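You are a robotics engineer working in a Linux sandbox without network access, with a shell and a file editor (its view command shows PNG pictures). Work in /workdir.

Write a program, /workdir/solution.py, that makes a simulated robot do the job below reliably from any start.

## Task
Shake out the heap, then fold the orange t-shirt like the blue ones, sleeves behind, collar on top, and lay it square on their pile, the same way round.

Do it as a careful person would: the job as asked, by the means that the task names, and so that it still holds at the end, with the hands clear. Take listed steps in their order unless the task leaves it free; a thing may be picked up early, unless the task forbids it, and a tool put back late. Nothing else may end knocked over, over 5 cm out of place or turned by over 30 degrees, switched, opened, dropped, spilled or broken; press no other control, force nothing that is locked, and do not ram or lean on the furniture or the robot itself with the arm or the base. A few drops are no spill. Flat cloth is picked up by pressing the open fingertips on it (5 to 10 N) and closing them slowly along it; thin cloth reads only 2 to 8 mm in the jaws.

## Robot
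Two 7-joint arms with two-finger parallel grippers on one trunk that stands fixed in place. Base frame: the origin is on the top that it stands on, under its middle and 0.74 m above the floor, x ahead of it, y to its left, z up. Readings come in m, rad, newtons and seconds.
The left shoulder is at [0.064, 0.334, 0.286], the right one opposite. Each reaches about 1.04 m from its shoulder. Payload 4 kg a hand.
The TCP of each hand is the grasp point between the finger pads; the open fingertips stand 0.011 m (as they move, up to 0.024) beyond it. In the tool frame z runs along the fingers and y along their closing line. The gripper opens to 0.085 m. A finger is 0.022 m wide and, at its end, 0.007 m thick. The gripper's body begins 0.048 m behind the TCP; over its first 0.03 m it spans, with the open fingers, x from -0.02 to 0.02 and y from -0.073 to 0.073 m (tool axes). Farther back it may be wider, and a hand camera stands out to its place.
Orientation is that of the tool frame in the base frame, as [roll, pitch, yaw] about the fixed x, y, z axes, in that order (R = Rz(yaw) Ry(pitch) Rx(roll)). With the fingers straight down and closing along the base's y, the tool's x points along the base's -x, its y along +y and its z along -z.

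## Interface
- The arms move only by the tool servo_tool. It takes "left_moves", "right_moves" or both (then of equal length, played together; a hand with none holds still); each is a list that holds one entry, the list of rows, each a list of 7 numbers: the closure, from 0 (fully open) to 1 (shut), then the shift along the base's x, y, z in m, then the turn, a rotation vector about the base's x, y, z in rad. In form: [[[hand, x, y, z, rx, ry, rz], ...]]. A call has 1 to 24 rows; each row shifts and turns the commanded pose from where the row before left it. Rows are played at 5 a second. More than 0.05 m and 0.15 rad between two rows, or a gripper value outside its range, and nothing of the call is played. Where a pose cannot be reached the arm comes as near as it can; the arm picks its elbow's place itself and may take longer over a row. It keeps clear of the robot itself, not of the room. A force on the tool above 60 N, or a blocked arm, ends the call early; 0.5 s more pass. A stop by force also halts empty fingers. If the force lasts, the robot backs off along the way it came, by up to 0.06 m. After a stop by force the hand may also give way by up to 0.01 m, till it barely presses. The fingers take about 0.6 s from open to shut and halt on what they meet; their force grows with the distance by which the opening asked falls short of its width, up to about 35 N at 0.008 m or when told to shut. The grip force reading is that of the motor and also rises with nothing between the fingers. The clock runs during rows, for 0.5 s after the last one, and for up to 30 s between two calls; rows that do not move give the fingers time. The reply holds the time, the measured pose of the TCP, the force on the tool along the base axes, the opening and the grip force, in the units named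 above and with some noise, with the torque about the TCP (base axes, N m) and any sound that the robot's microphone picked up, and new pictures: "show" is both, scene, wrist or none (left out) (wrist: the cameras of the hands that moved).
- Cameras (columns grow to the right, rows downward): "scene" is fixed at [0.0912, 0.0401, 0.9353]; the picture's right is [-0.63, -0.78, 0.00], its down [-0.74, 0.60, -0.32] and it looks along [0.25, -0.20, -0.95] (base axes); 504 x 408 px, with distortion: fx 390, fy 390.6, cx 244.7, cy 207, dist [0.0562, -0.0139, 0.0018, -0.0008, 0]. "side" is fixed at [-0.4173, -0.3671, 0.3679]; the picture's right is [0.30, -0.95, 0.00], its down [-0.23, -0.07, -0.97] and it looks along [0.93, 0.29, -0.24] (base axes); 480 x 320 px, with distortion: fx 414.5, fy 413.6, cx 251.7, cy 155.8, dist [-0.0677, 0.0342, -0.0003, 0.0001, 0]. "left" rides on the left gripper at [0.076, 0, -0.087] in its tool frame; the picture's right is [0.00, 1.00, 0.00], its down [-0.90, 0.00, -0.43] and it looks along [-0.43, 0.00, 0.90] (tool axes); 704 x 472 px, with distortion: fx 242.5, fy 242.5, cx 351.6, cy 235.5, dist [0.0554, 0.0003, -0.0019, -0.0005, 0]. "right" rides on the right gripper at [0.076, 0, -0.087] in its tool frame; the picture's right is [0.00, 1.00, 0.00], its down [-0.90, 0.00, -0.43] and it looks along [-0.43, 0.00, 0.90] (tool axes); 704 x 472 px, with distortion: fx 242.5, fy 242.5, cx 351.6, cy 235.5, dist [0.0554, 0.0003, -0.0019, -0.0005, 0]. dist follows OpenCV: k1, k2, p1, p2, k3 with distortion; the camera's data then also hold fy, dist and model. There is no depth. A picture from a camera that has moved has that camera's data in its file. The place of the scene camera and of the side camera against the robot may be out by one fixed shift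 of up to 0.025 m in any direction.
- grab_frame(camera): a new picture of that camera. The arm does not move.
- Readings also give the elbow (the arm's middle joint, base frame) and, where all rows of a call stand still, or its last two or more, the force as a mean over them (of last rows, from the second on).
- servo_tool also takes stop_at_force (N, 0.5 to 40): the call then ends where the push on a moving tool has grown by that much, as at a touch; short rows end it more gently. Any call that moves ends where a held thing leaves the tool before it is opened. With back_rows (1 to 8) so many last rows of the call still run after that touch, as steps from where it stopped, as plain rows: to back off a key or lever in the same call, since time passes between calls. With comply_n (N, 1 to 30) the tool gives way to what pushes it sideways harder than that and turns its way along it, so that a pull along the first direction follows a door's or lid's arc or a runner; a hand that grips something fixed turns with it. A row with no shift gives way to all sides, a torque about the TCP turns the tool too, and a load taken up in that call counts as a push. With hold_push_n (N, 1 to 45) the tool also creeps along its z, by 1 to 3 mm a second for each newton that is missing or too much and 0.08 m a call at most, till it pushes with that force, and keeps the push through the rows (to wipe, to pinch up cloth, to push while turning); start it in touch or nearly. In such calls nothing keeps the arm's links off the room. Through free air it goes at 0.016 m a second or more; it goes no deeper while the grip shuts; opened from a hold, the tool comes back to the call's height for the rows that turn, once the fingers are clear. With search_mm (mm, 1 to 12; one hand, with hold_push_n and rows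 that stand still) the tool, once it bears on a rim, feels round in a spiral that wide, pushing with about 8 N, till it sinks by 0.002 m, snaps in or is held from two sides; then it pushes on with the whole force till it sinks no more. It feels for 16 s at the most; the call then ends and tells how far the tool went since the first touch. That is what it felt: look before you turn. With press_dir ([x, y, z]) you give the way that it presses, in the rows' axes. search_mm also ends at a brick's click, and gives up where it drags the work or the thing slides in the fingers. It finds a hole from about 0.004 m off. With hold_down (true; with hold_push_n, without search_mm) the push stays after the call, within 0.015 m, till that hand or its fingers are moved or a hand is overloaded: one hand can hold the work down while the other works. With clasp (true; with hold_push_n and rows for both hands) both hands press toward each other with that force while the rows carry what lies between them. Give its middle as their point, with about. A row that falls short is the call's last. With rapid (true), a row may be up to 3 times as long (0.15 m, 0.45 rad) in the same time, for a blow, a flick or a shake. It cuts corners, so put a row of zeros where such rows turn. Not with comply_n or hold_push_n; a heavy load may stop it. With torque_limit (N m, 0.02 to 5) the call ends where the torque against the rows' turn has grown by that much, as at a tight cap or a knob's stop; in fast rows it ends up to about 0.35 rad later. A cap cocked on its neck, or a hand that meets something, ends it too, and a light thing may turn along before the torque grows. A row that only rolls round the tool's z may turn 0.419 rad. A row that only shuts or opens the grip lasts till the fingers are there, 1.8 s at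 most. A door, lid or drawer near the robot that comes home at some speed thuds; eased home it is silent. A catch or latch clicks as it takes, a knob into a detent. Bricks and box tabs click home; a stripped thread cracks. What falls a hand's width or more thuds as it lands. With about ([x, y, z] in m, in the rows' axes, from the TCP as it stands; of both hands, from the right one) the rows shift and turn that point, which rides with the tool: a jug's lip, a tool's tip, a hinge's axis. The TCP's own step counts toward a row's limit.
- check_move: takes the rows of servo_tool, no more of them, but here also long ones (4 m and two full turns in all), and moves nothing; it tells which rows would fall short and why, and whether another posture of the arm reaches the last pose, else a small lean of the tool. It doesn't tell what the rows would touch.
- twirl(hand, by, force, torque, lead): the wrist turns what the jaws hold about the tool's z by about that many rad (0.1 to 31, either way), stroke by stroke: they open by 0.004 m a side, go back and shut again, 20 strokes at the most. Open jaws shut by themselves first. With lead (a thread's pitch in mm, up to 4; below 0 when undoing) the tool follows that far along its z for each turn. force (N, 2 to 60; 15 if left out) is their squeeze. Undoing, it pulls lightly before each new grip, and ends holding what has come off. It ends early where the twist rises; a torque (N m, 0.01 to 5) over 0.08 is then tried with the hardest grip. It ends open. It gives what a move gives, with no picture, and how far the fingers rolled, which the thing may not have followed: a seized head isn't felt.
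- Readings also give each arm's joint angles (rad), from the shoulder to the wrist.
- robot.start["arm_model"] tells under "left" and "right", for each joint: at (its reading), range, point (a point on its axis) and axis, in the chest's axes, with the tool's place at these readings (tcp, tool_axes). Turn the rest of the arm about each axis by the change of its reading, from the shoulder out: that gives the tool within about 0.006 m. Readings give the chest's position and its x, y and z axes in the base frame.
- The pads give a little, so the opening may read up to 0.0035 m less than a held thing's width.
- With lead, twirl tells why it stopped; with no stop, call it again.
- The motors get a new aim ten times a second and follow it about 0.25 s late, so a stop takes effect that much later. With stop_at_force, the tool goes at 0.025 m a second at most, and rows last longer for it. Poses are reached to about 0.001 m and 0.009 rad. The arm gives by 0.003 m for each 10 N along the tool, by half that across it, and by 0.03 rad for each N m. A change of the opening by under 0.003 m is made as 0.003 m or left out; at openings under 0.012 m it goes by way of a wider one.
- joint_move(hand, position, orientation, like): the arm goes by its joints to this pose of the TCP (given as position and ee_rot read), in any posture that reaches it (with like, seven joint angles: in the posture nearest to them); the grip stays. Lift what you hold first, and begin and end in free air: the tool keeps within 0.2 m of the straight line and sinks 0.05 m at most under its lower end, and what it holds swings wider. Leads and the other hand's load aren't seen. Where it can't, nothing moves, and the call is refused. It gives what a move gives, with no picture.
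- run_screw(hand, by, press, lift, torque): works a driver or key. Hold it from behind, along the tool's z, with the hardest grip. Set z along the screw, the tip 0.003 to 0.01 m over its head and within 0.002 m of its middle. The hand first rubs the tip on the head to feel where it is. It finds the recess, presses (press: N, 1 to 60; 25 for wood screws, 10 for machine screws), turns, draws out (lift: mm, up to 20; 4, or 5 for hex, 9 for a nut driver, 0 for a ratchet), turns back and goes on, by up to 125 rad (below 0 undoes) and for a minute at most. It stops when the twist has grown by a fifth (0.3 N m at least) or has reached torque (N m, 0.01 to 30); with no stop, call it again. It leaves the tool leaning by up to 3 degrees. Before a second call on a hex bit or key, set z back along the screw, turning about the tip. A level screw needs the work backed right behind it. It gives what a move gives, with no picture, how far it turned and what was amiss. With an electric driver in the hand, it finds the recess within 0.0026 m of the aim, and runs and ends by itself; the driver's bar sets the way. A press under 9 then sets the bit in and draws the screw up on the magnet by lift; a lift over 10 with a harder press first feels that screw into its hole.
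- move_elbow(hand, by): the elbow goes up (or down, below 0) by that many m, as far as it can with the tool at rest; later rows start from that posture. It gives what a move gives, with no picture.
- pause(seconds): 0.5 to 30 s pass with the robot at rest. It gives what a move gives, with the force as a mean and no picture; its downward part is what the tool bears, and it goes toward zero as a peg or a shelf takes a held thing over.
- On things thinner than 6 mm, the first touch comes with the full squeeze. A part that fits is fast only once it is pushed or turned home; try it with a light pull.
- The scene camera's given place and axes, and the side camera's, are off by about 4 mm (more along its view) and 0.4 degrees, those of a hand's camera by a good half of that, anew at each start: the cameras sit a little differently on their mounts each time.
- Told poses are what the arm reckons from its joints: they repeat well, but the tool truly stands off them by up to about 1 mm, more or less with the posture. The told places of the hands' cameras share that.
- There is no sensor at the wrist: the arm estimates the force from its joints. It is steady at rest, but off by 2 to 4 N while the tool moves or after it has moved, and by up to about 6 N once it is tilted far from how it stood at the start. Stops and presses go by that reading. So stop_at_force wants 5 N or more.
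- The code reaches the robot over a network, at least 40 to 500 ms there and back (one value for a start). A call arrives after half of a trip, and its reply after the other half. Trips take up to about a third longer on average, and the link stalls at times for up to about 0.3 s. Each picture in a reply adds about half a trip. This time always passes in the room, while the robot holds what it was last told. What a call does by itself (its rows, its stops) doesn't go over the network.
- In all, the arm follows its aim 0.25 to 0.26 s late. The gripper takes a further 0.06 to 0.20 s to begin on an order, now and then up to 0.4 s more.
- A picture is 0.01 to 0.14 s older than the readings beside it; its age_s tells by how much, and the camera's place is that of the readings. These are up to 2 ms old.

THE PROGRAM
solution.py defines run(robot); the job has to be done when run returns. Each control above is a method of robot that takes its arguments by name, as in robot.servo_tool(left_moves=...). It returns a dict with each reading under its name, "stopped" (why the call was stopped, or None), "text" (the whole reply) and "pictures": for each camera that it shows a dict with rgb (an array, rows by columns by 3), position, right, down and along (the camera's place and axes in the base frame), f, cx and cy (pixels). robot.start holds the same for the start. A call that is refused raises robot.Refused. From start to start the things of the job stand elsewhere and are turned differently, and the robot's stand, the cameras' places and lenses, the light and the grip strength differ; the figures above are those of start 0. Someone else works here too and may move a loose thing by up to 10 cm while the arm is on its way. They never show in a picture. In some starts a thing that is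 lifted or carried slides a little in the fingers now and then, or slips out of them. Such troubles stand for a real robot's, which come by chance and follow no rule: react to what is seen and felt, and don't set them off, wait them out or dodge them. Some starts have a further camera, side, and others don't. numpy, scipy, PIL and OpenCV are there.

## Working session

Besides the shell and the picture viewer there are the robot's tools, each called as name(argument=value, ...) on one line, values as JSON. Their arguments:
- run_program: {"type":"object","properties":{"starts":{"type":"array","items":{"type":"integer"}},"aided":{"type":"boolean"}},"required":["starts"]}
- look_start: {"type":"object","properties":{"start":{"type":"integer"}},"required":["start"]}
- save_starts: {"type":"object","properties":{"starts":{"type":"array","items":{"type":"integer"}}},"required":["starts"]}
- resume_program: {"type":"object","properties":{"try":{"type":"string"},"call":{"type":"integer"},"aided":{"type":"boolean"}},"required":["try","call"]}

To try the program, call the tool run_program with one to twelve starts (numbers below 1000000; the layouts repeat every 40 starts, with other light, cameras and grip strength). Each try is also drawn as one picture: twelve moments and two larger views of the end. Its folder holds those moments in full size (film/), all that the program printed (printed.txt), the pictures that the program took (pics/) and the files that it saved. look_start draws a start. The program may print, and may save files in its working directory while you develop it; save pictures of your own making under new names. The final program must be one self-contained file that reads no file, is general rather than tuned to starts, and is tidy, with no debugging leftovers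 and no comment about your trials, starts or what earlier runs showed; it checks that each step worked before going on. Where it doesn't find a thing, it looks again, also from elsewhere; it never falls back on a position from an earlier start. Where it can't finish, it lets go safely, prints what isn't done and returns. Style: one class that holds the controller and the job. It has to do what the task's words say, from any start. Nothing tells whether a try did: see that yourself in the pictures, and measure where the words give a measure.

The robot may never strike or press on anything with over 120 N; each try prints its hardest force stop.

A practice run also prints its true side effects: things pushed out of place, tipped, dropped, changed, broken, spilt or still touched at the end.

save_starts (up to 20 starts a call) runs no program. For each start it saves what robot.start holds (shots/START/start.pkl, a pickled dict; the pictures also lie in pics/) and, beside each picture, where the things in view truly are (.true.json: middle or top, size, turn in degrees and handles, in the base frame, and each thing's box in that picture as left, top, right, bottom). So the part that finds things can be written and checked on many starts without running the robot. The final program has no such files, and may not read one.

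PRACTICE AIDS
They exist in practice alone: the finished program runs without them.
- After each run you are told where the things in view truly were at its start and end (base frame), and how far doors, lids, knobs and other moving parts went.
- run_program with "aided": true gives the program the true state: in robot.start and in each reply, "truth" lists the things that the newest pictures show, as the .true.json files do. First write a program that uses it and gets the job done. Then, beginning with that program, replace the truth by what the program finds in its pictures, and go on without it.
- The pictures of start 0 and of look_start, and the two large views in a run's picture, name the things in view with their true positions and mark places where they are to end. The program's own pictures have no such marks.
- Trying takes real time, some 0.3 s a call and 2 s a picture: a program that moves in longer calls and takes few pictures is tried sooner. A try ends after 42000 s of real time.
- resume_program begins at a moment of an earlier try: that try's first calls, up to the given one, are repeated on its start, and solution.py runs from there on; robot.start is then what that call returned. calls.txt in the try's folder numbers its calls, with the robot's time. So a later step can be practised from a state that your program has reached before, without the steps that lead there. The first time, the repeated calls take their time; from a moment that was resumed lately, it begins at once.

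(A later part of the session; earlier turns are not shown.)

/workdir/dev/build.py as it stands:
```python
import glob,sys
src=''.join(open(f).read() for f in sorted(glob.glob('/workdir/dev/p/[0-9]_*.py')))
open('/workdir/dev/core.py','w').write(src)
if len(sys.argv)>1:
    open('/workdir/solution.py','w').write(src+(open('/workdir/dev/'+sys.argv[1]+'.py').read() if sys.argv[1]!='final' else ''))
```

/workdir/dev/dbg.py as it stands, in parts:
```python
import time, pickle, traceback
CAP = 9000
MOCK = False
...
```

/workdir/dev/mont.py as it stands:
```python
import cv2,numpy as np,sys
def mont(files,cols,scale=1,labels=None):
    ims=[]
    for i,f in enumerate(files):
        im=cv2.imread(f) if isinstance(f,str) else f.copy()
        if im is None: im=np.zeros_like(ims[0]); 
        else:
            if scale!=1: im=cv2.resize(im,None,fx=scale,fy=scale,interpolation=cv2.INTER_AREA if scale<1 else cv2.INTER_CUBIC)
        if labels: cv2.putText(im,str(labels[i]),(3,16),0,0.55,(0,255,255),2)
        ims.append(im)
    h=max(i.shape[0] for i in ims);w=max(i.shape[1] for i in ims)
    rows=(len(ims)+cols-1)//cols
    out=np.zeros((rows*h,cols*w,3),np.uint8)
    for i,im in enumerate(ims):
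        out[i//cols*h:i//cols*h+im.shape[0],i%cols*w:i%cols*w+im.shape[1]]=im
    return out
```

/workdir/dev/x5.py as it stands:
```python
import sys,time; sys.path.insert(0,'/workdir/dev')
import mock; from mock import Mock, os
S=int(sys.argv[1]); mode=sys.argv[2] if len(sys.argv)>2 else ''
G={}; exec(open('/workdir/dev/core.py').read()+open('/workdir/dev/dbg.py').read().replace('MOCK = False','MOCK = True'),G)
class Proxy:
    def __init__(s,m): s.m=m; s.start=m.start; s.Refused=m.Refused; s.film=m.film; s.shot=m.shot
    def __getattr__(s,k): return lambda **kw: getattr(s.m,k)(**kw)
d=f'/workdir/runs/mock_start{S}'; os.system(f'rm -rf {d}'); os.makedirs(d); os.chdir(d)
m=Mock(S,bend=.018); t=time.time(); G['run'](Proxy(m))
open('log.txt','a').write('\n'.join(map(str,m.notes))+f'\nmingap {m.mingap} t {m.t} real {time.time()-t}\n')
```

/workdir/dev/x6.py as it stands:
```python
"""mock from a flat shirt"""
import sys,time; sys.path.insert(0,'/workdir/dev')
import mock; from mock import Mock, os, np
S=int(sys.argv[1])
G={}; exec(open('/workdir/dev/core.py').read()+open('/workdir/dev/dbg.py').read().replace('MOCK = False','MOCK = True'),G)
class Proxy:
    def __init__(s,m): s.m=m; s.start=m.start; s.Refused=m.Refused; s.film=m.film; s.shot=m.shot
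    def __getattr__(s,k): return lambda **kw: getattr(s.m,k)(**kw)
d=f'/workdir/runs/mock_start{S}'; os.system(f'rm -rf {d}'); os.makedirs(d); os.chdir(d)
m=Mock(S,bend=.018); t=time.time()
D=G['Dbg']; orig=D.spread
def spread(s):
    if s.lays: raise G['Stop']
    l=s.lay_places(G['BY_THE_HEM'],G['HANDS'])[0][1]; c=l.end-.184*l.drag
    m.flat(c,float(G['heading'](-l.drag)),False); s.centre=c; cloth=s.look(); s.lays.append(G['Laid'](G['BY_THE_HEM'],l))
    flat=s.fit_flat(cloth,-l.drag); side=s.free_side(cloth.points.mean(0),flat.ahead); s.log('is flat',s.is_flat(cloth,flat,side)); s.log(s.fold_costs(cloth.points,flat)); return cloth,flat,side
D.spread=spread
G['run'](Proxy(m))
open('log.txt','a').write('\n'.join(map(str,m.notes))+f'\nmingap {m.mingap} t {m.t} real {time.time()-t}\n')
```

```bash
cd /workdir; for d in runs/013_start*; do echo "== $d: $(grep -E 'LAY|SETBACK|STACK|is flat' $d/log.txt | sed -E 's/ *LAY ([a-z]+).*/\1/; s/.*SETBACK (.*) l \[.*/[SB \1]/; s/ *is flat/flat?/; s/STACK ([A-Z]+).*/STACK-\1/' | tr '\n' ' ') $(tail -1 $d/log.txt | cut -c1-16)"; done; for d in runs/012_start*; do echo "== $d: $(grep -E 'LAY|SETBACK|STACK|is flat' $d/log.txt | sed -E 's/ *LAY ([a-z]+).*/\1/; s/.*SETBACK (.*) l \[.*/[SB \1]/; s/ *is flat/flat?/; s/STACK ([A-Z]+).*/STACK-\1/' | tr '\n' ' ') $(tail -1 $d/log.txt | cut -c1-16)"; done
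```

```text
== runs/013_start3000: rope rope flap rope diam sleeves flat flat? False swap flat flat? True [SB the sides are not folded in evenly]  [536s 8338 #231]
== runs/013_start3003: rope flap rope diam sleeves flat flat? False flat flat? False flat  [425s 8170 #181]
== runs/013_start3005: rope rope rope diam sleeves rope flap diam sleeves swap  [469s 8245 #202]
== runs/013_start3006: rope diam sleeves flat [SB an arm cannot go that way] rope diam diam sleeves flat flat? True STACK-BAD  [583s 8978 #261]
== runs/013_start3008: rope rope flap rope flap diam sleeves flat flat? True STACK-BAD  [529s 8729 #225]
== runs/013_start3011: rope diam flat flat? True STACK-BAD rope diam rope diam  [511s 8274 #215]
== runs/013_start3016: rope rope diam sleeves flat flat? True STACK-OK  [419s 7231 #182]
== runs/013_start3017: rope rope flap rope rope flap rope diam sleeves flat  [461s 8232 #184]
== runs/013_start3018: rope flap diam sleeves flat flat? True STACK-BAD  [444s 7571 #187]
== runs/013_start3021: rope diam rope flap rope flap rope flap diam diam  [443s 8169 #210]
== runs/013_start3026: rope flap diam sleeves flat flat? True [SB the sides are not folded in evenly] rope diam sleeves  [470s 8102 #212]
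== runs/013_start3036: rope rope flap rope flap rope flap diam sleeves  [439s 8004 #158]
== runs/012_start2001: rope diam sleeves flat flat? True STACK-BAD back [SB the shirt no longer lies flat] rope diam sleeves rope diam  [637s 8001 #284]
== runs/012_start2004: rope flap rope diam sleeves flat flat? False sleeves flat flat? True STACK-BAD back [SB the shirt no longer lies flat] rope diam  [639s 8323 #279]
== runs/012_start2007: rope diam rope diam sleeves flat flat? False flat flat? True STACK-BAD back [SB the shirt no longer lies flat] rope  [629s 8283 #244]
== runs/012_start2012: rope rope diam sleeves flat flat? False swap flat flat? False sleeves flat flat? True STACK-BAD  [646s 8925 #271]
== runs/012_start2013: rope diam sleeves flat flat? True STACK-BAD back [SB the shirt no longer lies flat] rope diam flat flat? False diam  [636s 8416 #262]
== runs/012_start2015: rope rope rope rope rope flap diam sleeves flat flat? False flat flat? False diam sleeves  [594s 8055 #240]
== runs/012_start2018: rope flap rope flap rope diam rope flap rope flap rope rope flap  [561s 8357 #244]
== runs/012_start2020: rope flap diam sleeves swap diam rope diam sleeves swap diam sleeves  [643s 8633 #294]
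== runs/012_start2022: rope flap diam sleeves flat flat? True STACK-BAD  [497s 8129 #204]
== runs/012_start2027: rope rope rope flap rope diam sleeves flat flat? True STACK-OK back [SB the sides are not folded in evenly] rope  [661s 8222 #302]
== runs/012_start2029: rope flap diam swap rope diam sleeves swap diam sleeves flat  [624s 8169 #246]
== runs/012_start2030: rope flap diam sleeves flat flat? True STACK-OK back [SB the shirt no longer lies flat] rope diam sleeves  [635s 8169 #256]
```

```bash
cd /workdir; cat dev/sh2.py; cut -c1-200 runs/013_start3016/log.txt | grep -vE "joint_move|move_elbow|plan " | head -80
```

```text
"""sh2.py run regex out starts scale cols: all pictures of tries, cropped round the shirt"""
import sys,glob,re; sys.path.insert(0,'/workdir/dev')
from mont import *
run,pat,out=sys.argv[1:4]; S=sys.argv[4].split(',') if sys.argv[4]!='all' else sorted([d.split('start')[1] for d in glob.glob(f'/workdir/runs/{run}_start*')],key=int)
sc=float(sys.argv[5]); cols=int(sys.argv[6]); wrap=len(sys.argv)>7; N=290; tiles=[]
for s in S:
    r=[]
    for f in sorted(glob.glob(f'/workdir/runs/{run}_start{s}/m*.png'),key=lambda f:int(re.search(r'/m(\d+)',f)[1])):
        if not re.search(pat,f.split('/')[-1]): continue
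        im=cv2.imread(f); a=im.astype(int); m=((a[...,2]>1.7*a[...,0])&(a[...,2]>110)).astype('u1'); m=cv2.morphologyEx(m,cv2.MORPH_OPEN,np.ones((5,5)))
        if im.shape[:2]==(500,700): m=m*(np.load(f'/workdir/runs/{run}_start{s}/edge.npy')[::-1,::-1]>0).astype('u1')
        n,l,st,c=cv2.connectedComponentsWithStats(m); k=1+np.argmax(st[1:,4]) if n>1 else 0; x,y=st[k,:2]+st[k,2:4]//2
        im=cv2.copyMakeBorder(im,N,N,N,N,0)[y+N//2:y+N//2+N,x+N//2:x+N//2+N].copy()
        cv2.putText(im,s+' '+f.split('/')[-1][1:-4],(3,20),0,.7,(0,255,255),2); r.append(im)
    tiles+=r if wrap else r+[np.zeros((N,N,3),'u1')]*(-len(r)%cols)
cv2.imwrite(f'/workdir/v/{out}.png',mont(tiles,cols,sc))
   pile [0.513 0.066] 144.1 [0.191 0.232] True
[21s 78 #11] surveyed l [0.487, 0.07, 0.393] F[-1.1, -0.7, -0.7] w0.0852 r [0.36, -0.5, 0.329] F[2.3, 0.2, 1.6] w0.0852
   table 0.598
[30s 109 #16] looked heap l [0.361, 0.501, 0.33] F[-1.9, -0.1, -0.6] w0.0852 r [0.124, -0.169, 0.464] F[2.8, 0.0, 2.5] w0.0852
   truth {'own_corners': [[0.126, -0.133, 0.001], [0.148, -0.188, 0.001], [0.162, -0.225, 0.002], [0.102, -0.054, 0.001]], 'neck': [0.108, -0.244, 0.003], 'lies_open': 0.25, 'top_z': 0.077} area 0.036
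   offers [('rope', 200), ('rope', 205), ('rope', 206), ('rope', 209), ('rope', 210)] diameter 0.261
  LAY rope 5.3 ([0.47, -0.16], -37, 1)
[51s 286 #23] pinched l [0.084, -0.058, 0.029] F[-0.7, 0.3, 2.9] w0.0063 r [0.36, -0.501, 0.331] F[2.6, -0.9, 0.1] w0.0852
[83s 1051 #33] looked rope l [0.36, 0.5, 0.331] F[-1.5, 0.3, -0.4] w0.0852 r [0.295, -0.025, 0.462] F[3.3, -0.9, 1.2] w0.0852
   truth {'own_corners': [[0.33, -0.061, 0.002], [0.192, 0.104, 0.002], [0.252, 0.117, 0.001], [0.471, -0.152, 0.008]], 'neck': [0.374, -0.026, 0.008], 'lies_open': 0.39, 'top_z': 0.055} area 0.057 st
   offers [('rope', 200), ('rope', 207), ('rope', 216), ('rope', 221), ('rope', 234)] diameter 0.419
  LAY rope 0.8 ([0.38, -0.25], -59, 1)
[96s 1194 #40] pinched l [0.36, 0.5, 0.33] F[-1.5, 0.7, -0.2] w0.0852 r [0.199, 0.095, 0.026] F[1.2, -0.8, 2.8] w0.006
[116s 1996 #48] looked rope l [0.36, 0.5, 0.33] F[-1.0, 0.7, 0.3] w0.0852 r [0.263, -0.063, 0.463] F[0.1, -1.0, 1.6] w0.0852
   truth {'own_corners': [[0.273, -0.075, 0.001], [0.379, -0.249, 0.002], [0.275, -0.026, 0.001], [0.113, 0.088, 0.001]], 'neck': [0.212, -0.039, 0.001], 'lies_open': 0.37, 'top_z': 0.048} area 0.055 
   offers [('rope', 200), ('rope', 208), ('rope', 216), ('rope', 229), ('rope', 255), ('diam', 100)] diameter 0.464
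  LAY diam 3.6 ([0.41, 0.02], 7, -1)
[139s 2254 #57] pinched l [0.124, 0.082, 0.028] F[-0.2, -0.4, 0.6] w0.0039 r [0.376, -0.261, 0.026] F[1.1, 1.5, 0.6] w0.0036
[150s 2978 #66] stretched 0.426 -> 0.498 l [0.089, 0.228, 0.351] F[-0.6, -4.0, -0.8] w0.0036 r [0.153, -0.264, 0.35] F[2.0, 2.1, -0.1] w0.0036
[169s 3481 #74] looked diam l [0.28, 0.003, 0.464] F[-1.7, -0.5, -0.7] w0.0852 r [0.359, -0.5, 0.33] F[1.6, 1.1, -0.2] w0.0849
   truth {'own_corners': [[0.28, -0.009, 0.002], [0.48, -0.159, 0.007], [0.149, -0.105, 0.01], [0.383, 0.277, 0.005]], 'neck': [0.198, 0.143, 0.005], 'lies_open': 0.61, 'top_z': 0.056} area 0.093 star
   shape 0.86 None corners False cuffs True
   offers [('rope', 200), ('rope', 203), ('rope', 206), ('rope', 212), ('rope', 227), ('diam', 163), ('sleeves', 58)] diameter 0.478
  LAY sleeves 1.9 ([0.23, 0.21], 97, 1)
[189s 3610 #83] pinched l [0.387, 0.271, 0.025] F[-2.2, -0.3, -0.3] w0.0051 r [0.172, -0.103, 0.027] F[2.6, 0.1, 4.7] w0.0039
[196s 4133 #86] stretched 0.432 -> 0.440 l [0.492, -0.075, 0.38] F[-2.1, -0.1, -0.5] w0.0051 r [0.056, -0.135, 0.38] F[2.3, 0.6, 1.0] w0.0036
[218s 4513 #95] looked sleeves l [0.25, 0.078, 0.463] F[-1.5, 0.5, -0.1] w0.0849 r [0.36, -0.5, 0.33] F[1.4, -1.9, 1.2] w0.0852
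   truth {'own_corners': [[0.416, -0.051, 0.009], [0.129, -0.105, 0.005], [0.007, 0.192, 0.003], [0.455, 0.237, 0.002]], 'neck': [0.233, 0.168, 0.002], 'lies_open': 0.66, 'top_z': 0.046} area 0.1 star
   shape 0.94 None corners True cuffs True
   offers [('rope', 200), ('rope', 205), ('rope', 272), ('rope', 279), ('diam', 150), ('sleeves', 85), ('flat', 0), ('swap', 35)] diameter 0.498
  LAY flat 23.3 ([0.25, 0.18], 97, -1)
[264s 4962 #104] pinched l [0.141, -0.084, 0.027] F[-1.4, -1.2, 4.4] w0.0024 r [0.386, -0.043, 0.026] F[0.4, -1.2, 2.2] w0.0015
[275s 5240 #109] stretched 0.249 -> 0.270 l [0.437, -0.218, 0.48] F[-4.1, -0.9, -0.3] w0.0024 r [0.17, -0.255, 0.48] F[5.2, -1.0, 0.5] w0.0015
[298s 5517 #117] looked flat l [0.269, -0.008, 0.463] F[-1.7, -1.3, -1.2] w0.0852 r [0.36, -0.5, 0.33] F[1.4, -0.4, -0.7] w0.0852
   truth {'own_corners': [[0.088, 0.158, 0.01], [0.385, 0.21, 0.002], [0.437, -0.081, 0.001], [0.093, -0.132, 0.001]], 'neck': [0.299, -0.209, 0.002], 'lies_open': 0.86, 'top_z': 0.048} area 0.135 sta
   flat [0.233 0.198] -80.7 1.0 -0.192 0.214
   is flat True
    stopped: stopped in row 3 (left hand): the force on the tool changed by as much as was asked; the c [[-0.8, 0.2, 1.6], [1.2, -0.9, 3.6]]
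[315s 5676 #126] pinched l [0.131, 0.158, 0.028] F[-4.4, -1.1, 8.8] w0.0036 r [0.111, -0.122, 0.028] F[-0.3, 0.7, 3.9] w0.0039
[328s 5852 #132] looked side l [0.36, 0.5, 0.33] F[-0.6, -0.2, 0.3] w0.0849 r [0.264, -0.009, 0.463] F[1.0, -1.0, 0.0] w0.0849
   truth {'own_corners': [[0.211, 0.194, 0.023], [0.385, 0.211, 0.002], [0.437, -0.081, 0.001], [0.284, -0.1, 0.012]], 'neck': [0.297, -0.207, 0.002], 'lies_open': 0.66, 'top_z': 0.048} area 0.098 sta
[347s 6002 #141] pinched l [0.37, 0.181, 0.026] F[-0.3, -0.1, 5.2] w0.0033 r [0.451, -0.108, 0.027] F[1.8, -1.2, 5.0] w0.0036
[365s 6275 #148] looked side l [0.359, 0.5, 0.33] F[-1.4, -0.5, -0.9] w0.0852 r [0.264, -0.008, 0.463] F[1.9, 0.1, 0.2] w0.0852
   truth {'own_corners': [[0.21, 0.196, 0.023], [0.261, 0.19, 0.018], [0.326, -0.109, 0.027], [0.271, -0.102, 0.015]], 'neck': [0.296, -0.207, 0.002], 'lies_open': 0.5, 'top_z': 0.036} area 0.073 star
   strip [0.242 0.197] -81.3 0.93 [-0.092 -0.01 ] [0.092 0.425] [np.float64(0.152), np.float64(0.18), np.float64(0.18), np.float64(0.177), np.float64(0.181)]
   pile [0.514 0.066] 144.3 [0.192 0.232] True
[388s 6540 #161] pinched l [0.367, -0.157, 0.03] F[-0.7, -1.0, 6.5] w0.0045 r [0.234, -0.175, 0.028] F[0.2, -3.2, 10.4] w0.0051
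[396s 6805 #164] stretched 0.136 -> 0.136 l [0.53, 0.138, 0.484] F[-2.9, -0.1, -0.1] w0.0039 r [0.452, 0.027, 0.484] F[0.5, 0.9, 1.1] w0.0048
   path {'left': [[0.068, 0.027], [0.068, -0.138], [0.068, -0.071], [0.068, -0.005], [0.068, 0.04], [0.068, 0.07]], 'right': [[-0.068, 0.027], [-0.068, -0.138], [-0.068, -0.071], [-0.068, -0.005], [-0
[396s 6828 #167] hang l [0.53, 0.138, 0.484] F[-2.9, -0.1, -0.1] w0.0039 r [0.452, 0.027, 0.484] F[0.5, 0.9, 1.1] w0.0048
   on pile [[-0.007, 0.009, 0.074], [0.009, 0.035, 0.074], [0.082, 0.056, 0.367], [-0.005, 0.054, 0.375], [-0.003, 0.007, 0.473]] 0.486
[400s 6955 #171] mid l [0.664, 0.042, 0.275] F[-2.6, -1.1, 1.5] w0.0039 r [0.586, -0.069, 0.274] F[2.1, 1.3, -0.1] w0.0048
   on pile [[-0.022, 0.034, 0.069], [0.019, 0.03, 0.058], [0.077, -0.106, 0.154], [-0.011, -0.106, 0.165], [-0.002, -0.156, 0.267]] 0.276
[403s 7100 #173] down l [0.496, 0.162, 0.079] F[-2.1, -1.9, 2.4] w0.0039 r [0.417, 0.052, 0.079] F[4.4, 1.0, 3.8] w0.0048
   on pile [[-0.026, 0.032, 0.043], [0.019, 0.031, 0.044], [0.039, 0.036, 0.042], [-0.009, 0.01, 0.051], [-0.004, 0.05, 0.071]] 0.079
[418s 7226 #180] looked end l [0.36, 0.5, 0.331] F[-1.2, 0.6, 0.0] w0.0852 r [0.419, 0.045, 0.447] F[2.3, -0.5, 2.5] w0.0852
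   truth {'own_corners': [[0.472, 0.065, 0.045], [0.5, 0.098, 0.045], [0.508, 0.118, 0.043], [0.5, 0.066, 0.052]], 'neck': [0.431, 0.12, 0.043], 'lies_open': 0.28, 'top_z': 0.082} area 0.041 star 0.00
   on pile [[-0.025, 0.033, 0.045], [0.018, 0.029, 0.045], [0.039, 0.035, 0.043], [-0.008, 0.011, 0.052], [-0.005, 0.098, 0.043]] 0.082
STACK OK [[-0.106, -0.101, 0.077, 0.083], [-0.135, -0.131, 0.097, 0.109]]
[419s 7231 #182] end l [0.36, 0.5, 0.331] F[-1.0, 0.7, 0.1] w0.0852 r [0.419, 0.045, 0.447] F[2.4, -0.4, 2.5] w0.0852
```

```bash
cd /workdir; python3 dev/sh2.py 013 'rope|flap|diam' a 3017,3021,3036,3008 0.7 10; for s in 3017 3021 3036; do echo == $s; grep -E "truth|offers|LAY" runs/013_start$s/log.txt | sed -E "s/'lies_open.*area/area/" | cut -c1-210 | head -32; done
```

```text
== 3017
   truth {'own_corners': [[0.429, 0.008, 0.002], [0.413, 0.098, 0.002], [0.387, 0.129, 0.001], [0.401, -0.053, 0.001]], 'neck': [0.274, 0.07, 0.002], area 0.03 star 0.0
   offers [('rope', 200), ('rope', 202), ('rope', 204), ('rope', 207), ('rope', 207)] diameter 0.241
  LAY rope 0.3 ([0.39, 0.04], 97, 1)
   truth {'own_corners': [[0.429, -0.332, 0.002], [0.434, -0.348, 0.008], [0.46, -0.086, 0.001], [0.424, -0.181, 0.001]], 'neck': [0.399, 0.022, 0.006], area 0.053 star 0.0005
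   offers [('rope', 200), ('rope', 202), ('rope', 204), ('rope', 212), ('rope', 243)] diameter 0.415
  LAY rope 0.3 ([0.36, 0.15], 97, 1)
   truth {'own_corners': [[0.382, 0.125, 0.002], [0.357, 0.153, 0.011], [0.468, -0.132, 0.001], [0.406, -0.21, 0.028]], 'neck': [0.306, -0.202, 0.005], area 0.048 star 0.0015
   offers [('rope', 200), ('rope', 208), ('rope', 211), ('rope', 224), ('rope', 267), ('flap', 180)] diameter 0.394
  LAY flap 0.5 ([0.46, -0.25], -52, 1)
   truth {'own_corners': [[0.4, -0.176, 0.004], [0.441, -0.188, 0.001], [0.27, 0.055, 0.006], [0.306, 0.005, 0.001]], 'neck': [0.166, -0.029, 0.002], area 0.053 star 0.003
   offers [('rope', 200), ('rope', 206), ('rope', 214), ('rope', 229), ('rope', 232)] diameter 0.398
  LAY rope 0.3 ([0.34, 0.08], 97, 1)
   truth {'own_corners': [[0.368, -0.293, 0.002], [0.37, -0.313, 0.002], [0.394, -0.09, 0.001], [0.381, -0.106, 0.006]], 'neck': [0.337, 0.082, 0.002], area 0.047 star 0.0022
   offers [('rope', 200), ('rope', 205), ('rope', 210), ('rope', 225), ('rope', 253)] diameter 0.434
  LAY rope 0.2 ([0.41, 0.08], 90, 1)
   truth {'own_corners': [[0.421, 0.016, 0.002], [0.397, 0.054, 0.011], [0.404, -0.169, 0.001], [0.44, -0.221, 0.001]], 'neck': [0.292, -0.213, 0.012], area 0.046 star 0.0
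   offers [('rope', 200), ('rope', 204), ('rope', 217), ('rope', 220), ('rope', 287), ('flap', 180)] diameter 0.406
  LAY flap 0.2 ([0.39, 0.04], 97, 1)
   truth {'own_corners': [[0.488, -0.336, 0.002], [0.453, -0.35, 0.008], [0.401, -0.175, 0.012], [0.368, -0.197, 0.014]], 'neck': [0.404, 0.045, 0.011], area 0.048 star 0.0
   offers [('rope', 200), ('rope', 201), ('rope', 209), ('rope', 249), ('rope', 264)] diameter 0.407
  LAY rope 0.2 ([0.39, 0.16], 90, 1)
   truth {'own_corners': [[0.344, -0.04, 0.002], [0.386, 0.168, 0.002], [0.269, -0.112, 0.001], [0.451, -0.315, 0.008]], 'neck': [0.371, -0.2, 0.002], area 0.078 star 0.0043
   offers [('rope', 200), ('rope', 202), ('rope', 205), ('rope', 214), ('rope', 220), ('diam', 100)] diameter 0.498
  LAY diam 0.3 ([0.44, -0.08], -22, 1)
   truth {'own_corners': [[0.32, 0.034, 0.002], [0.534, 0.154, 0.002], [0.23, 0.142, 0.003], [0.351, -0.308, 0.013]], 'neck': [0.208, -0.113, 0.002], area 0.093 star 0.0039
   offers [('rope', 200), ('rope', 204), ('rope', 212), ('rope', 224), ('rope', 245), ('diam', 150), ('sleeves', 45)] diameter 0.51
  LAY sleeves 0.3 ([0.36, 0.02], 59, 1)
   truth {'own_corners': [[0.307, -0.3, 0.004], [0.064, -0.147, 0.014], [0.15, 0.137, 0.005], [0.556, -0.094, 0.02]], 'neck': [0.298, -0.069, 0.006], area 0.103 star 0.0
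   offers [('rope', 200), ('rope', 200), ('rope', 201), ('rope', 273), ('rope', 274), ('diam', 150), ('sleeves', 85), ('flat', 0), ('swap', 35)] diameter 0.505
  LAY flat 3.7 ([0.14, -0.01], 165, -1)
   truth {'own_corners': [[0.088, -0.156, 0.002], [0.149, 0.124, 0.01], [0.448, 0.051, 0.001], [0.335, -0.274, 0.005]], 'neck': [0.509, -0.119, 0.002], area 0.13 star 0.0
== 3021
   truth {'own_corners': [[0.196, -0.14, 0.001], [0.165, -0.09, 0.001], [0.145, -0.055, 0.002], [0.233, -0.213, 0.001]], 'neck': [0.194, -0.027, 0.003], area 0.038 star 0.0
   offers [('rope', 200), ('rope', 203), ('rope', 206), ('rope', 208), ('rope', 209)] diameter 0.264
  LAY rope 2.2 ([0.33, 0.31], 67, 1)
   truth {'own_corners': [[0.259, 0.039, 0.017], [0.149, -0.075, 0.013], [0.142, -0.06, 0.003], [0.333, 0.273, 0.007]], 'neck': [0.159, 0.142, 0.003], area 0.056 star 0.0
   offers [('rope', 200), ('rope', 207), ('rope', 213), ('rope', 222), ('rope', 226), ('diam', 100)] diameter 0.444
  LAY diam 6.0 ([0.39, 0.02], 7, 1)
   truth {'own_corners': [[0.294, 0.018, 0.002], [0.43, -0.16, 0.017], [0.403, -0.145, 0.002], [0.379, 0.242, 0.007]], 'neck': [0.287, 0.037, 0.002], area 0.04 star 0.0
   offers [('rope', 200), ('rope', 206), ('rope', 209), ('rope', 210), ('rope', 211), ('diam', 253)] diameter 0.453
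  LAY rope 1.2 ([0.38, -0.25], -59, 1)
   truth {'own_corners': [[0.284, 0.109, 0.006], [0.221, 0.011, 0.002], [0.275, -0.168, 0.004], [0.271, -0.051, 0.004]], 'neck': [0.374, -0.249, 0.006], area 0.05 star 0.0
   offers [('rope', 200), ('rope', 221), ('rope', 240), ('rope', 242), ('rope', 258), ('flap', 180)] diameter 0.419
  LAY flap 1.2 ([0.38, -0.25], -59, 1)
   truth {'own_corners': [[0.245, -0.15, 0.028], [0.376, -0.263, 0.032], [0.182, -0.05, 0.001], [0.257, -0.138, 0.008]], 'neck': [0.214, 0.054, 0.01], area 0.045 star 0.0
   offers [('rope', 200), ('rope', 207), ('rope', 218), ('rope', 233), ('rope', 250)] diameter 0.379
  LAY rope 1.8 ([0.42, -0.19], -45, 1)
   truth {'own_corners': [[0.185, 0.026, 0.002], [0.118, 0.059, 0.002], [0.325, -0.001, 0.005], [0.321, -0.06, 0.008]], 'neck': [0.432, -0.194, 0.007], area 0.048 star 0.0
   offers [('rope', 200), ('rope', 214), ('rope', 239), ('rope', 258), ('rope', 259), ('flap', 180)] diameter 0.426
  LAY flap 1.6 ([0.38, -0.25], -59, 1)
   truth {'own_corners': [[0.174, 0.061, 0.009], [0.322, -0.033, 0.007], [0.389, -0.256, 0.003], [0.12, -0.016, 0.001]], 'neck': [0.267, -0.133, 0.002], area 0.054 star 0.0
   offers [('rope', 200), ('rope', 201), ('rope', 209), ('rope', 227), ('rope', 246)] diameter 0.409
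  LAY rope 4.8 ([0.39, -0.22], -52, 1)
   truth {'own_corners': [[0.202, -0.078, 0.026], [0.281, 0.048, 0.002], [0.108, 0.0, 0.004], [0.388, -0.219, 0.01]], 'neck': [0.277, -0.064, 0.024], area 0.047 star 0.0
   offers [('rope', 200), ('rope', 216), ('rope', 216), ('rope', 223), ('rope', 230), ('flap', 180)] diameter 0.395
  LAY flap 1.8 ([0.42, -0.19], -45, 1)
   truth {'own_corners': [[0.365, -0.043, 0.03], [0.375, -0.089, 0.009], [0.218, 0.077, 0.002], [0.225, -0.024, 0.001]], 'neck': [0.074, 0.066, 0.006], area 0.057 star 0.0
   offers [('rope', 200), ('rope', 206), ('rope', 210), ('rope', 230), ('rope', 239), ('diam', 100)] diameter 0.448
  LAY diam 11.4 ([0.39, 0.02], 7, -1)
   truth {'own_corners': [[0.3, -0.13, 0.006], [0.376, -0.13, 0.002], [0.347, 0.103, 0.001], [0.215, 0.119, 0.003]], 'neck': [0.358, 0.247, 0.004], area 0.057 star 0.0
   offers [('rope', 200), ('rope', 208), ('rope', 210), ('rope', 213), ('rope', 230), ('diam', 179)] diameter 0.465
  LAY diam 6.9 ([0.39, 0.05], 14, -1)
   truth {'own_corners': [[0.314, -0.142, 0.002], [0.412, -0.118, 0.002], [0.332, 0.113, 0.001], [0.204, 0.116, 0.004]], 'neck': [0.342, 0.247, 0.015], area 0.058 star 0.0
== 3036
   truth {'own_corners': [[0.186, -0.115, 0.002], [0.105, -0.159, 0.002], [0.084, -0.193, 0.001], [0.252, -0.123, 0.001]], 'neck': [0.176, -0.282, 0.002], area 0.03 star 0.0
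   offers [('rope', 200), ('rope', 202), ('rope', 204), ('rope', 207), ('rope', 207)] diameter 0.241
  LAY rope 3.0 ([0.33, -0.35], -67, 1)
   truth {'own_corners': [[0.221, 0.007, 0.002], [0.185, 0.005, 0.01], [0.266, -0.215, 0.001], [0.326, -0.088, 0.001]], 'neck': [0.337, -0.318, 0.002], area 0.053 star 0.0011
   offers [('rope', 200), ('rope', 203), ('rope', 214), ('rope', 253), ('rope', 266)] diameter 0.415
  LAY rope 1.8 ([0.33, -0.35], -67, 1)
   truth {'own_corners': [[0.33, -0.331, 0.002], [0.337, -0.356, 0.014], [0.269, -0.009, 0.006], [0.262, -0.048, 0.001]], 'neck': [0.1, -0.021, 0.002], area 0.056 star 0.001
   offers [('rope', 200), ('rope', 216), ('rope', 221), ('rope', 232), ('rope', 252), ('flap', 180)] diameter 0.426
  LAY flap 1.9 ([0.33, -0.35], -67, 1)
   truth {'own_corners': [[0.243, -0.086, 0.002], [0.219, -0.096, 0.002], [0.335, -0.361, 0.003], [0.305, -0.336, 0.006]], 'neck': [0.262, -0.132, 0.026], area 0.042 star 0.0011
   offers [('rope', 200), ('rope', 208), ('rope', 212), ('rope', 225), ('rope', 229)] diameter 0.376
  LAY rope 2.1 ([0.36, -0.25], -59, 1)
   truth {'own_corners': [[0.381, -0.205, 0.005], [0.38, -0.177, 0.006], [0.264, -0.027, 0.001], [0.268, -0.065, 0.001]], 'neck': [0.101, -0.029, 0.007], area 0.047 star 0.0023
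   offers [('rope', 200), ('rope', 208), ('rope', 211), ('rope', 217), ('rope', 233), ('flap', 180)] diameter 0.418
  LAY flap 1.7 ([0.33, -0.35], -67, 1)
   truth {'own_corners': [[0.241, -0.089, 0.004], [0.264, -0.187, 0.001], [0.322, -0.349, 0.001], [0.27, -0.212, 0.022]], 'neck': [0.304, -0.161, 0.013], area 0.037 star 0.0016
   offers [('rope', 200), ('rope', 202), ('rope', 213), ('rope', 232), ('rope', 234)] diameter 0.293
  LAY rope 2.3 ([0.36, -0.3], -59, 1)
   truth {'own_corners': [[0.329, -0.274, 0.015], [0.201, -0.147, 0.008], [0.12, 0.014, 0.001], [0.282, 0.004, 0.025]], 'neck': [0.226, 0.038, 0.019], area 0.049 star 0.0
   offers [('rope', 200), ('rope', 205), ('rope', 211), ('rope', 228), ('rope', 293), ('flap', 180)] diameter 0.423
  LAY flap 2.2 ([0.36, -0.3], -59, 1)
   truth {'own_corners': [[0.224, -0.083, 0.012], [0.361, -0.316, 0.007], [0.29, -0.09, 0.001], [0.19, 0.142, 0.005]], 'neck': [0.124, -0.039, 0.002], area 0.066 star 0.0
   offers [('rope', 200), ('rope', 204), ('rope', 206), ('rope', 210), ('rope', 214), ('diam', 100)] diameter 0.495
  LAY diam 5.8 ([0.33, -0.04], 52, -1)
   truth {'own_corners': [[0.34, -0.104, 0.002], [0.531, -0.195, 0.005], [0.264, -0.329, 0.002], [0.125, 0.12, 0.017]], 'neck': [0.111, -0.124, 0.002], area 0.088 star 0.0
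   offers [('rope', 200), ('rope', 206), ('rope', 214), ('rope', 225), ('rope', 257), ('diam', 150), ('sleeves', 45)] diameter 0.517
  LAY sleeves 10.6 ([0.28, -0.12], -82, 1)
   truth {'own_corners': [[0.092, 0.173, 0.007], [0.401, 0.223, 0.003], [0.497, -0.084, 0.051], [0.053, -0.17, 0.011]], 'neck': [0.277, -0.058, 0.003], area 0.115 star 0.0
```

View /workdir/v/a.png

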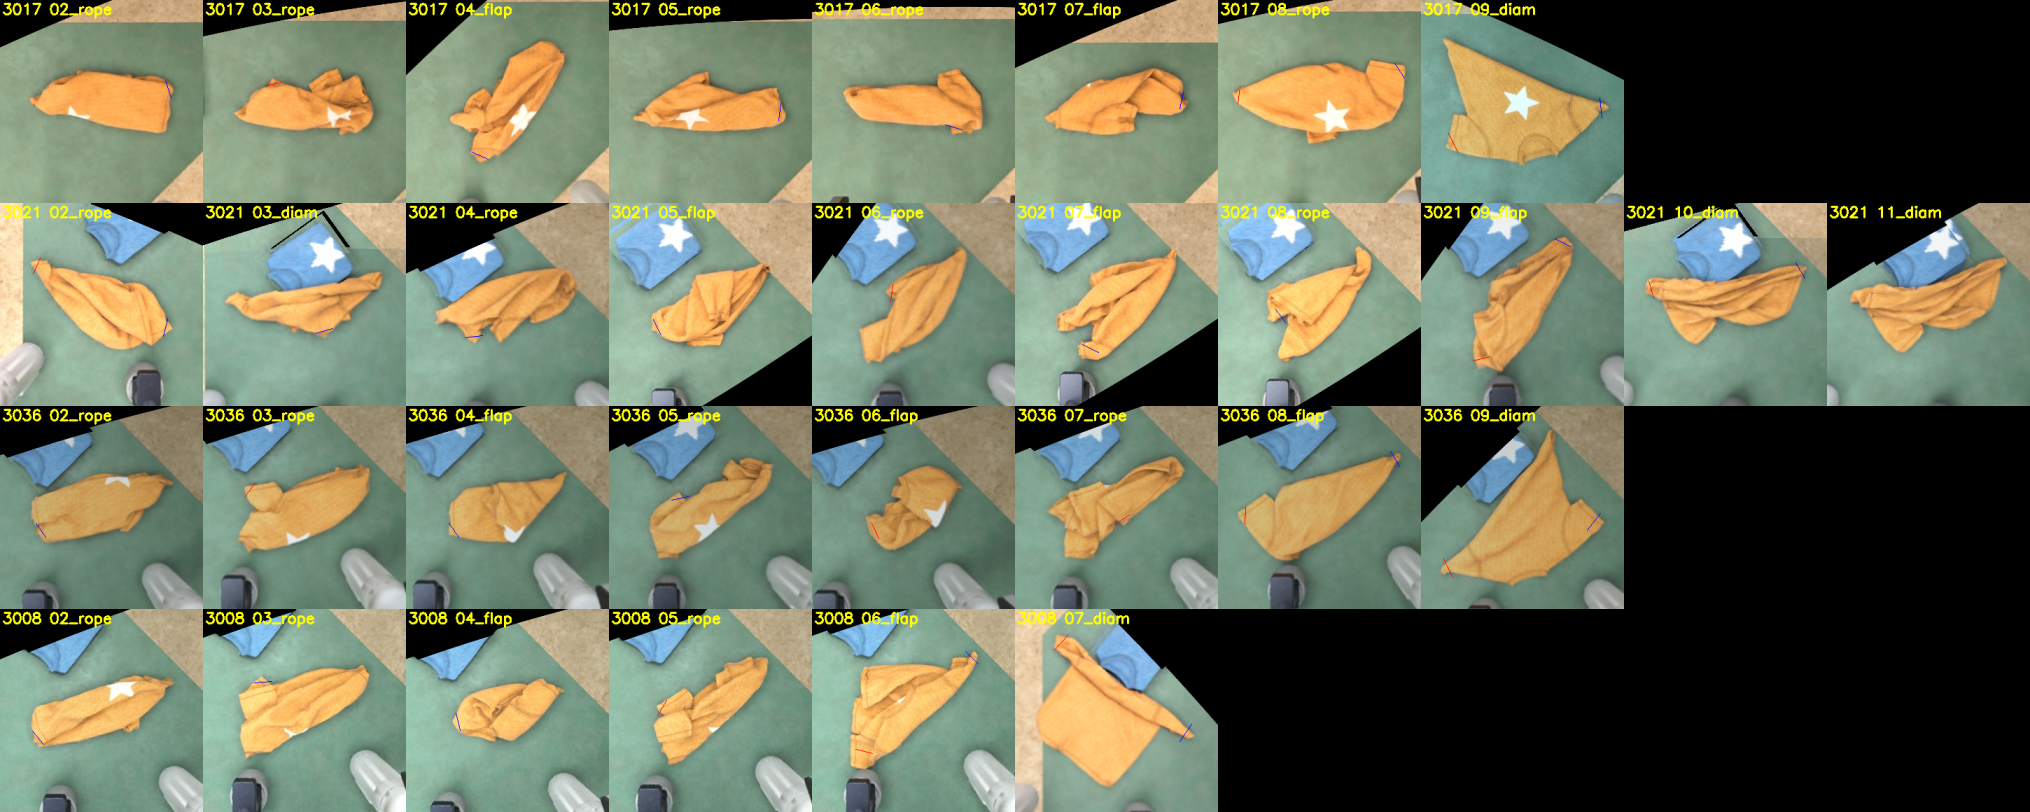

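```bash
cd /workdir/dev; sed -i 's/^CAP = 9000/CAP = 10000/' dbg.py; python3 build.py dbg; awk 'length>105{print FILENAME": "FNR": "length}' core.py; (time python3 x5.py 24) 2>&1 | tail -5 & (time python3 x6.py 36) 2>&1 | tail -5; wait; cd ..; for s in 24 36; do echo == $s; grep -E "LAY|SETBACK|STACK|flat \[|strip|Traceback|Error|stopped|is flat|SLIDE|overhang|fold edge|mingap|HIT|end l" runs/mock_start$s/log.txt | cut -c1-200; done
```

```text
core.py: 1498: 108
core.py: 1622: 106

real	1m21.983s
user	1m20.310s
sys	0m0.295s
Still running in the background as job /tmp/bash_jobs.1000/2d3dd1a487da (pid 15813).
```

```bash
cd /workdir; cut -c1-200 runs/mock_start24/log.txt | grep -vE "joint_move|move_elbow|plan " | tail -50; pkill -f x5.py; sleep 2; cat /tmp/bash_jobs.1000/2d3dd1a487da/stdout | tail -30
```

```text
[479s 389 #187] looked flat l [0.36, 0.5, 0.33] F[0.3, -0.8, -0.6] w0.085 r [0.189, -0.102, 0.463] F[-1.4, 0.7, -0.2] w0.085
   truth {'own_corners': [[0.177, 0.151, 0.002], [0.072, -0.074, 0.004], [0.261, -0.326, 0.002], [0.035, -0.116, 0.041]], 'neck': [0.205, -0.24, 0.002], 'lies_open': 0.53, 'top_z': 0.041} area 0.076 s
   flat [0.112 0.031] -56.0 0.0 -0.147 0.155
   is flat False
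   shape 0.71 None corners False cuffs True
   offers [('rope', 200), ('rope', 204), ('rope', 245), ('rope', 264), ('rope', 265), ('diam', 207), ('flat', 145), ('swap', 210)] diameter 0.488
  LAY flat 5.2 ([0.12, -0.04], 172, -1)
[505s 399 #196] pinched l [0.197, 0.122, 0.025] F[0.6, -0.3, 5.9] w0.005 r [0.067, -0.109, 0.026] F[0.7, 0.6, 8.4] w0.005
[512s 421 #199] stretched 0.264 -> 0.288 l [0.555, 0.044, 0.48] F[0.4, -3.7, 0.9] w0.005 r [0.518, -0.242, 0.48] F[1.7, 4.5, 0.3] w0.005
[543s 444 #210] looked flat l [0.36, 0.5, 0.33] F[-1.7, -0.3, 0.9] w0.085 r [0.203, -0.118, 0.463] F[-0.3, 0.4, 0.1] w0.085
   truth {'own_corners': [[0.091, 0.128, 0.014], [0.057, -0.145, 0.002], [0.366, -0.286, 0.002], [0.042, -0.184, 0.002]], 'neck': [0.277, -0.239, 0.002], 'lies_open': 0.54, 'top_z': 0.028} area 0.078 
   flat [ 0.075 -0.037] -29.0 0.0 -0.159 0.144
   is flat False
   shape 0.71 None corners False cuffs True
   offers [('rope', 200), ('rope', 205), ('rope', 246), ('rope', 266), ('rope', 274), ('diam', 208), ('flat', 175), ('swap', 240)] diameter 0.49
  LAY flat 12.5 ([0.15, -0.06], 165, -1)
[569s 447 #219] pinched l [0.125, 0.096, 0.025] F[-0.2, 1.0, 7.0] w0.005 r [0.094, -0.161, 0.026] F[-1.4, 1.0, 10.2] w0.005
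[577s 457 #223] stretched 0.260 -> 0.280 l [0.594, -0.034, 0.48] F[-0.2, -3.9, 1.5] w0.005 r [0.521, -0.304, 0.48] F[0.8, 3.9, 0.7] w0.005
[601s 469 #233] looked flat l [0.36, 0.5, 0.33] F[0.5, -0.7, -0.1] w0.085 r [0.222, -0.142, 0.463] F[0.5, 0.1, 1.6] w0.085
   truth {'own_corners': [[0.145, 0.113, 0.015], [0.075, -0.169, 0.002], [0.363, -0.333, 0.002], [0.087, -0.221, 0.002]], 'neck': [0.265, -0.261, 0.002], 'lies_open': 0.51, 'top_z': 0.031} area 0.073 
   flat [ 0.104 -0.046] -36.4 0.0 -0.155 0.149
   is flat False
   shape 0.69 None corners False cuffs True
   offers [('rope', 200), ('rope', 204), ('rope', 250), ('rope', 262), ('rope', 286), ('diam', 214), ('flat', 205), ('swap', 270)] diameter 0.489
  LAY rope 0.3 ([0.38, 0.0], 97, 1)
[619s 471 #240] pinched l [0.36, 0.5, 0.33] F[-0.6, 0.3, 0.7] w0.085 r [0.398, -0.271, 0.026] F[-0.9, -0.1, 1.8] w0.005
[637s 494 #247] looked rope l [0.36, 0.5, 0.33] F[-0.7, -0.5, -0.6] w0.085 r [0.401, -0.215, 0.463] F[-1.0, 0.8, 0.5] w0.085
   truth {'own_corners': [[0.285, -0.444, 0.015], [0.424, -0.291, 0.002], [0.439, 0.024, 0.002], [0.488, -0.286, 0.002]], 'neck': [0.427, -0.089, 0.002], 'lies_open': 0.47, 'top_z': 0.042} area 0.068 
   offers [('rope', 200), ('rope', 233), ('rope', 245), ('rope', 253), ('rope', 280), ('diam', 100)] diameter 0.495
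  LAY diam 0.8 ([0.22, -0.27], -127, -1)
[663s 497 #256] pinched l [0.427, 0.01, 0.026] F[0.9, -0.1, 2.0] w0.005 r [0.284, -0.43, 0.026] F[-0.3, -0.1, 2.9] w0.005
[669s 504 #259] stretched 0.462 -> 0.486 l [0.2, 0.11, 0.35] F[2.9, -2.0, -1.9] w0.005 r [0.585, -0.186, 0.35] F[-5.0, 2.0, -0.4] w0.005
[696s 521 #267] looked diam l [0.36, 0.5, 0.33] F[0.4, 0.4, -0.8] w0.085 r [0.29, -0.173, 0.463] F[-0.4, -1.0, 0.9] w0.085
   truth {'own_corners': [[0.418, -0.407, 0.008], [0.385, -0.135, 0.002], [0.054, -0.079, 0.002], [0.326, -0.084, 0.022]], 'neck': [0.2, -0.08, 0.002], 'lies_open': 0.48, 'top_z': 0.037} area 0.071 st
   shape 0.91 None corners True cuffs True
   offers [('rope', 200), ('rope', 202), ('rope', 204), ('rope', 226), ('rope', 235), ('diam', 150), ('sleeves', 45), ('flat', 70), ('swap', 105)] diameter 0.489
  LAY sleeves 0.4 ([0.34, 0.04], 67, 1)
[716s 525 #275] pinched l [0.065, -0.1, 0.026] F[-0.5, -0.1, 1.0] w0.005 r [0.366, -0.15, 0.026] F[-1.1, 0.3, 2.4] w0.005
[720s 533 #277] stretched 0.305 -> 0.317 l [0.075, -0.199, 0.38] F[4.1, -1.9, 0.6] w0.005 r [0.368, -0.32, 0.38] F[-5.3, 2.7, 1.3] w0.005
[739s 542 #284] looked sleeves l [0.36, 0.5, 0.33] F[-0.1, -0.5, -0.5] w0.085 r [0.289, -0.097, 0.463] F[-0.1, -0.3, -0.0] w0.085
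   truth {'own_corners': [[0.497, -0.243, 0.013], [0.518, 0.019, 0.006], [0.198, 0.133, 0.002], [0.514, 0.043, 0.012]], 'neck': [0.316, 0.042, 0.002], 'lies_open': 0.44, 'top_z': 0.035} area 0.063 sta
   shape 0.71 None corners False cuffs False
   offers [('rope', 200), ('rope', 212), ('rope', 243), ('rope', 252), ('rope', 271), ('diam', 206)] diameter 0.482
  LAY rope 0.3 ([0.41, 0.04], 90, 1)
[750s 545 #290] pinched l [0.36, 0.5, 0.33] F[0.6, -0.4, -0.7] w0.085 r [0.483, -0.238, 0.026] F[-0.1, -0.2, 1.5] w0.005
[768s 569 #297] looked rope l [0.36, 0.5, 0.33] F[-0.3, -0.0, 0.1] w0.085 r [0.404, -0.184, 0.463] F[-0.5, -1.8, 0.3] w0.085
   truth {'own_corners': [[0.383, 0.041, 0.013], [0.387, -0.171, 0.002], [0.404, -0.45, 0.002], [0.37, -0.23, 0.002]], 'neck': [0.476, -0.303, 0.006], 'lies_open': 0.44, 'top_z': 0.043} area 0.063 sta
   offers [('rope', 200), ('rope', 210), ('rope', 217), ('rope', 219), ('rope', 233), ('diam', 100)] diameter 0.491
  LAY diam 0.3 ([0.23, -0.24], -165, -1)
[787s 573 #305] pinched l [0.388, 0.024, 0.026] F[-0.8, -1.1, 2.4] w0.005 r [0.41, -0.43, 0.026] F[0.0, 0.8, 1.3] w0.005
  LAY flat 5.2 ([0.12, -0.04], 172, -1)
   flat [ 0.075 -0.037] -29.0 0.0 -0.159 0.144
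   is flat False
  LAY flat 12.5 ([0.15, -0.06], 165, -1)
   flat [ 0.104 -0.046] -36.4 0.0 -0.155 0.149
   is flat False
  LAY rope 0.3 ([0.38, 0.0], 97, 1)
  LAY diam 0.8 ([0.22, -0.27], -127, -1)
  LAY sleeves 0.4 ([0.34, 0.04], 67, 1)
  LAY rope 0.3 ([0.41, 0.04], 90, 1)
  LAY diam 0.3 ([0.23, -0.24], -165, -1)
== 36
   flat [ 0.087 -0.044] -37.2 1.0 -0.216 0.232
   is flat True
is flat True
   overhang left -0.005 hand at [0.051 0.019] m03_overrawl.png
   overhang right 0.005 hand at [0.003 0.309] m05_overrawr.png
   overhang left -0.005 hand at [0.051 0.019] m07_overrawl.png
   overhang right 0.001 hand at [-0.007  0.309] m09_overrawr.png
   fold edge 1 [0.101 0.101 0.1   0.099 0.098 0.096 0.093 0.092] other [0.154 0.155 0.156 0.157 0.156 0.188 0.206 0.218] pile -0.074
  SLIDE 32.5 ([[0.09, -0.018], [0.09, 0.402]], ['left', 'right'])
   fold edge 1 [0.084 0.086 0.084 0.084 0.086 0.085 0.085 0.086] other [0.172 0.171 0.17  0.17  0.17  0.209 0.225 0.232] pile 0.0
   overhang left -0.003 hand at [-0.041  0.025] m13_overrawl.png
   overhang right -0.003 hand at [0.001 0.317] m15_overrawr.png
   strip [ 0.016 -0.115] -36.2 1.0 [-0.096 -0.009] [0.097 0.413] [np.float64(0.176), np.float64(0.175), np.float64(0.18), np.float64(0.183), np.float64(0.186)]
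[222s 73 #94] looked end l [0.36, 0.5, 0.33] F[-0.9, 0.9, 1.2] w0.085 r [0.438, -0.012, 0.413] F[0.2, -0.5, -1.2] w0.085
STACK BAD [[-0.107, -0.097, 0.146, 0.161], [-0.113, -0.105, 0.137, 0.15]]
[222s 73 #94] end l [0.36, 0.5, 0.33] F[-0.9, 0.9, 1.2] w0.085 r [0.438, -0.012, 0.413] F[0.2, -0.5, -1.2] w0.085
mingap 0.012084132640166861 t 222.09999999999167 real 72.69276022911072
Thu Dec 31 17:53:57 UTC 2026
```

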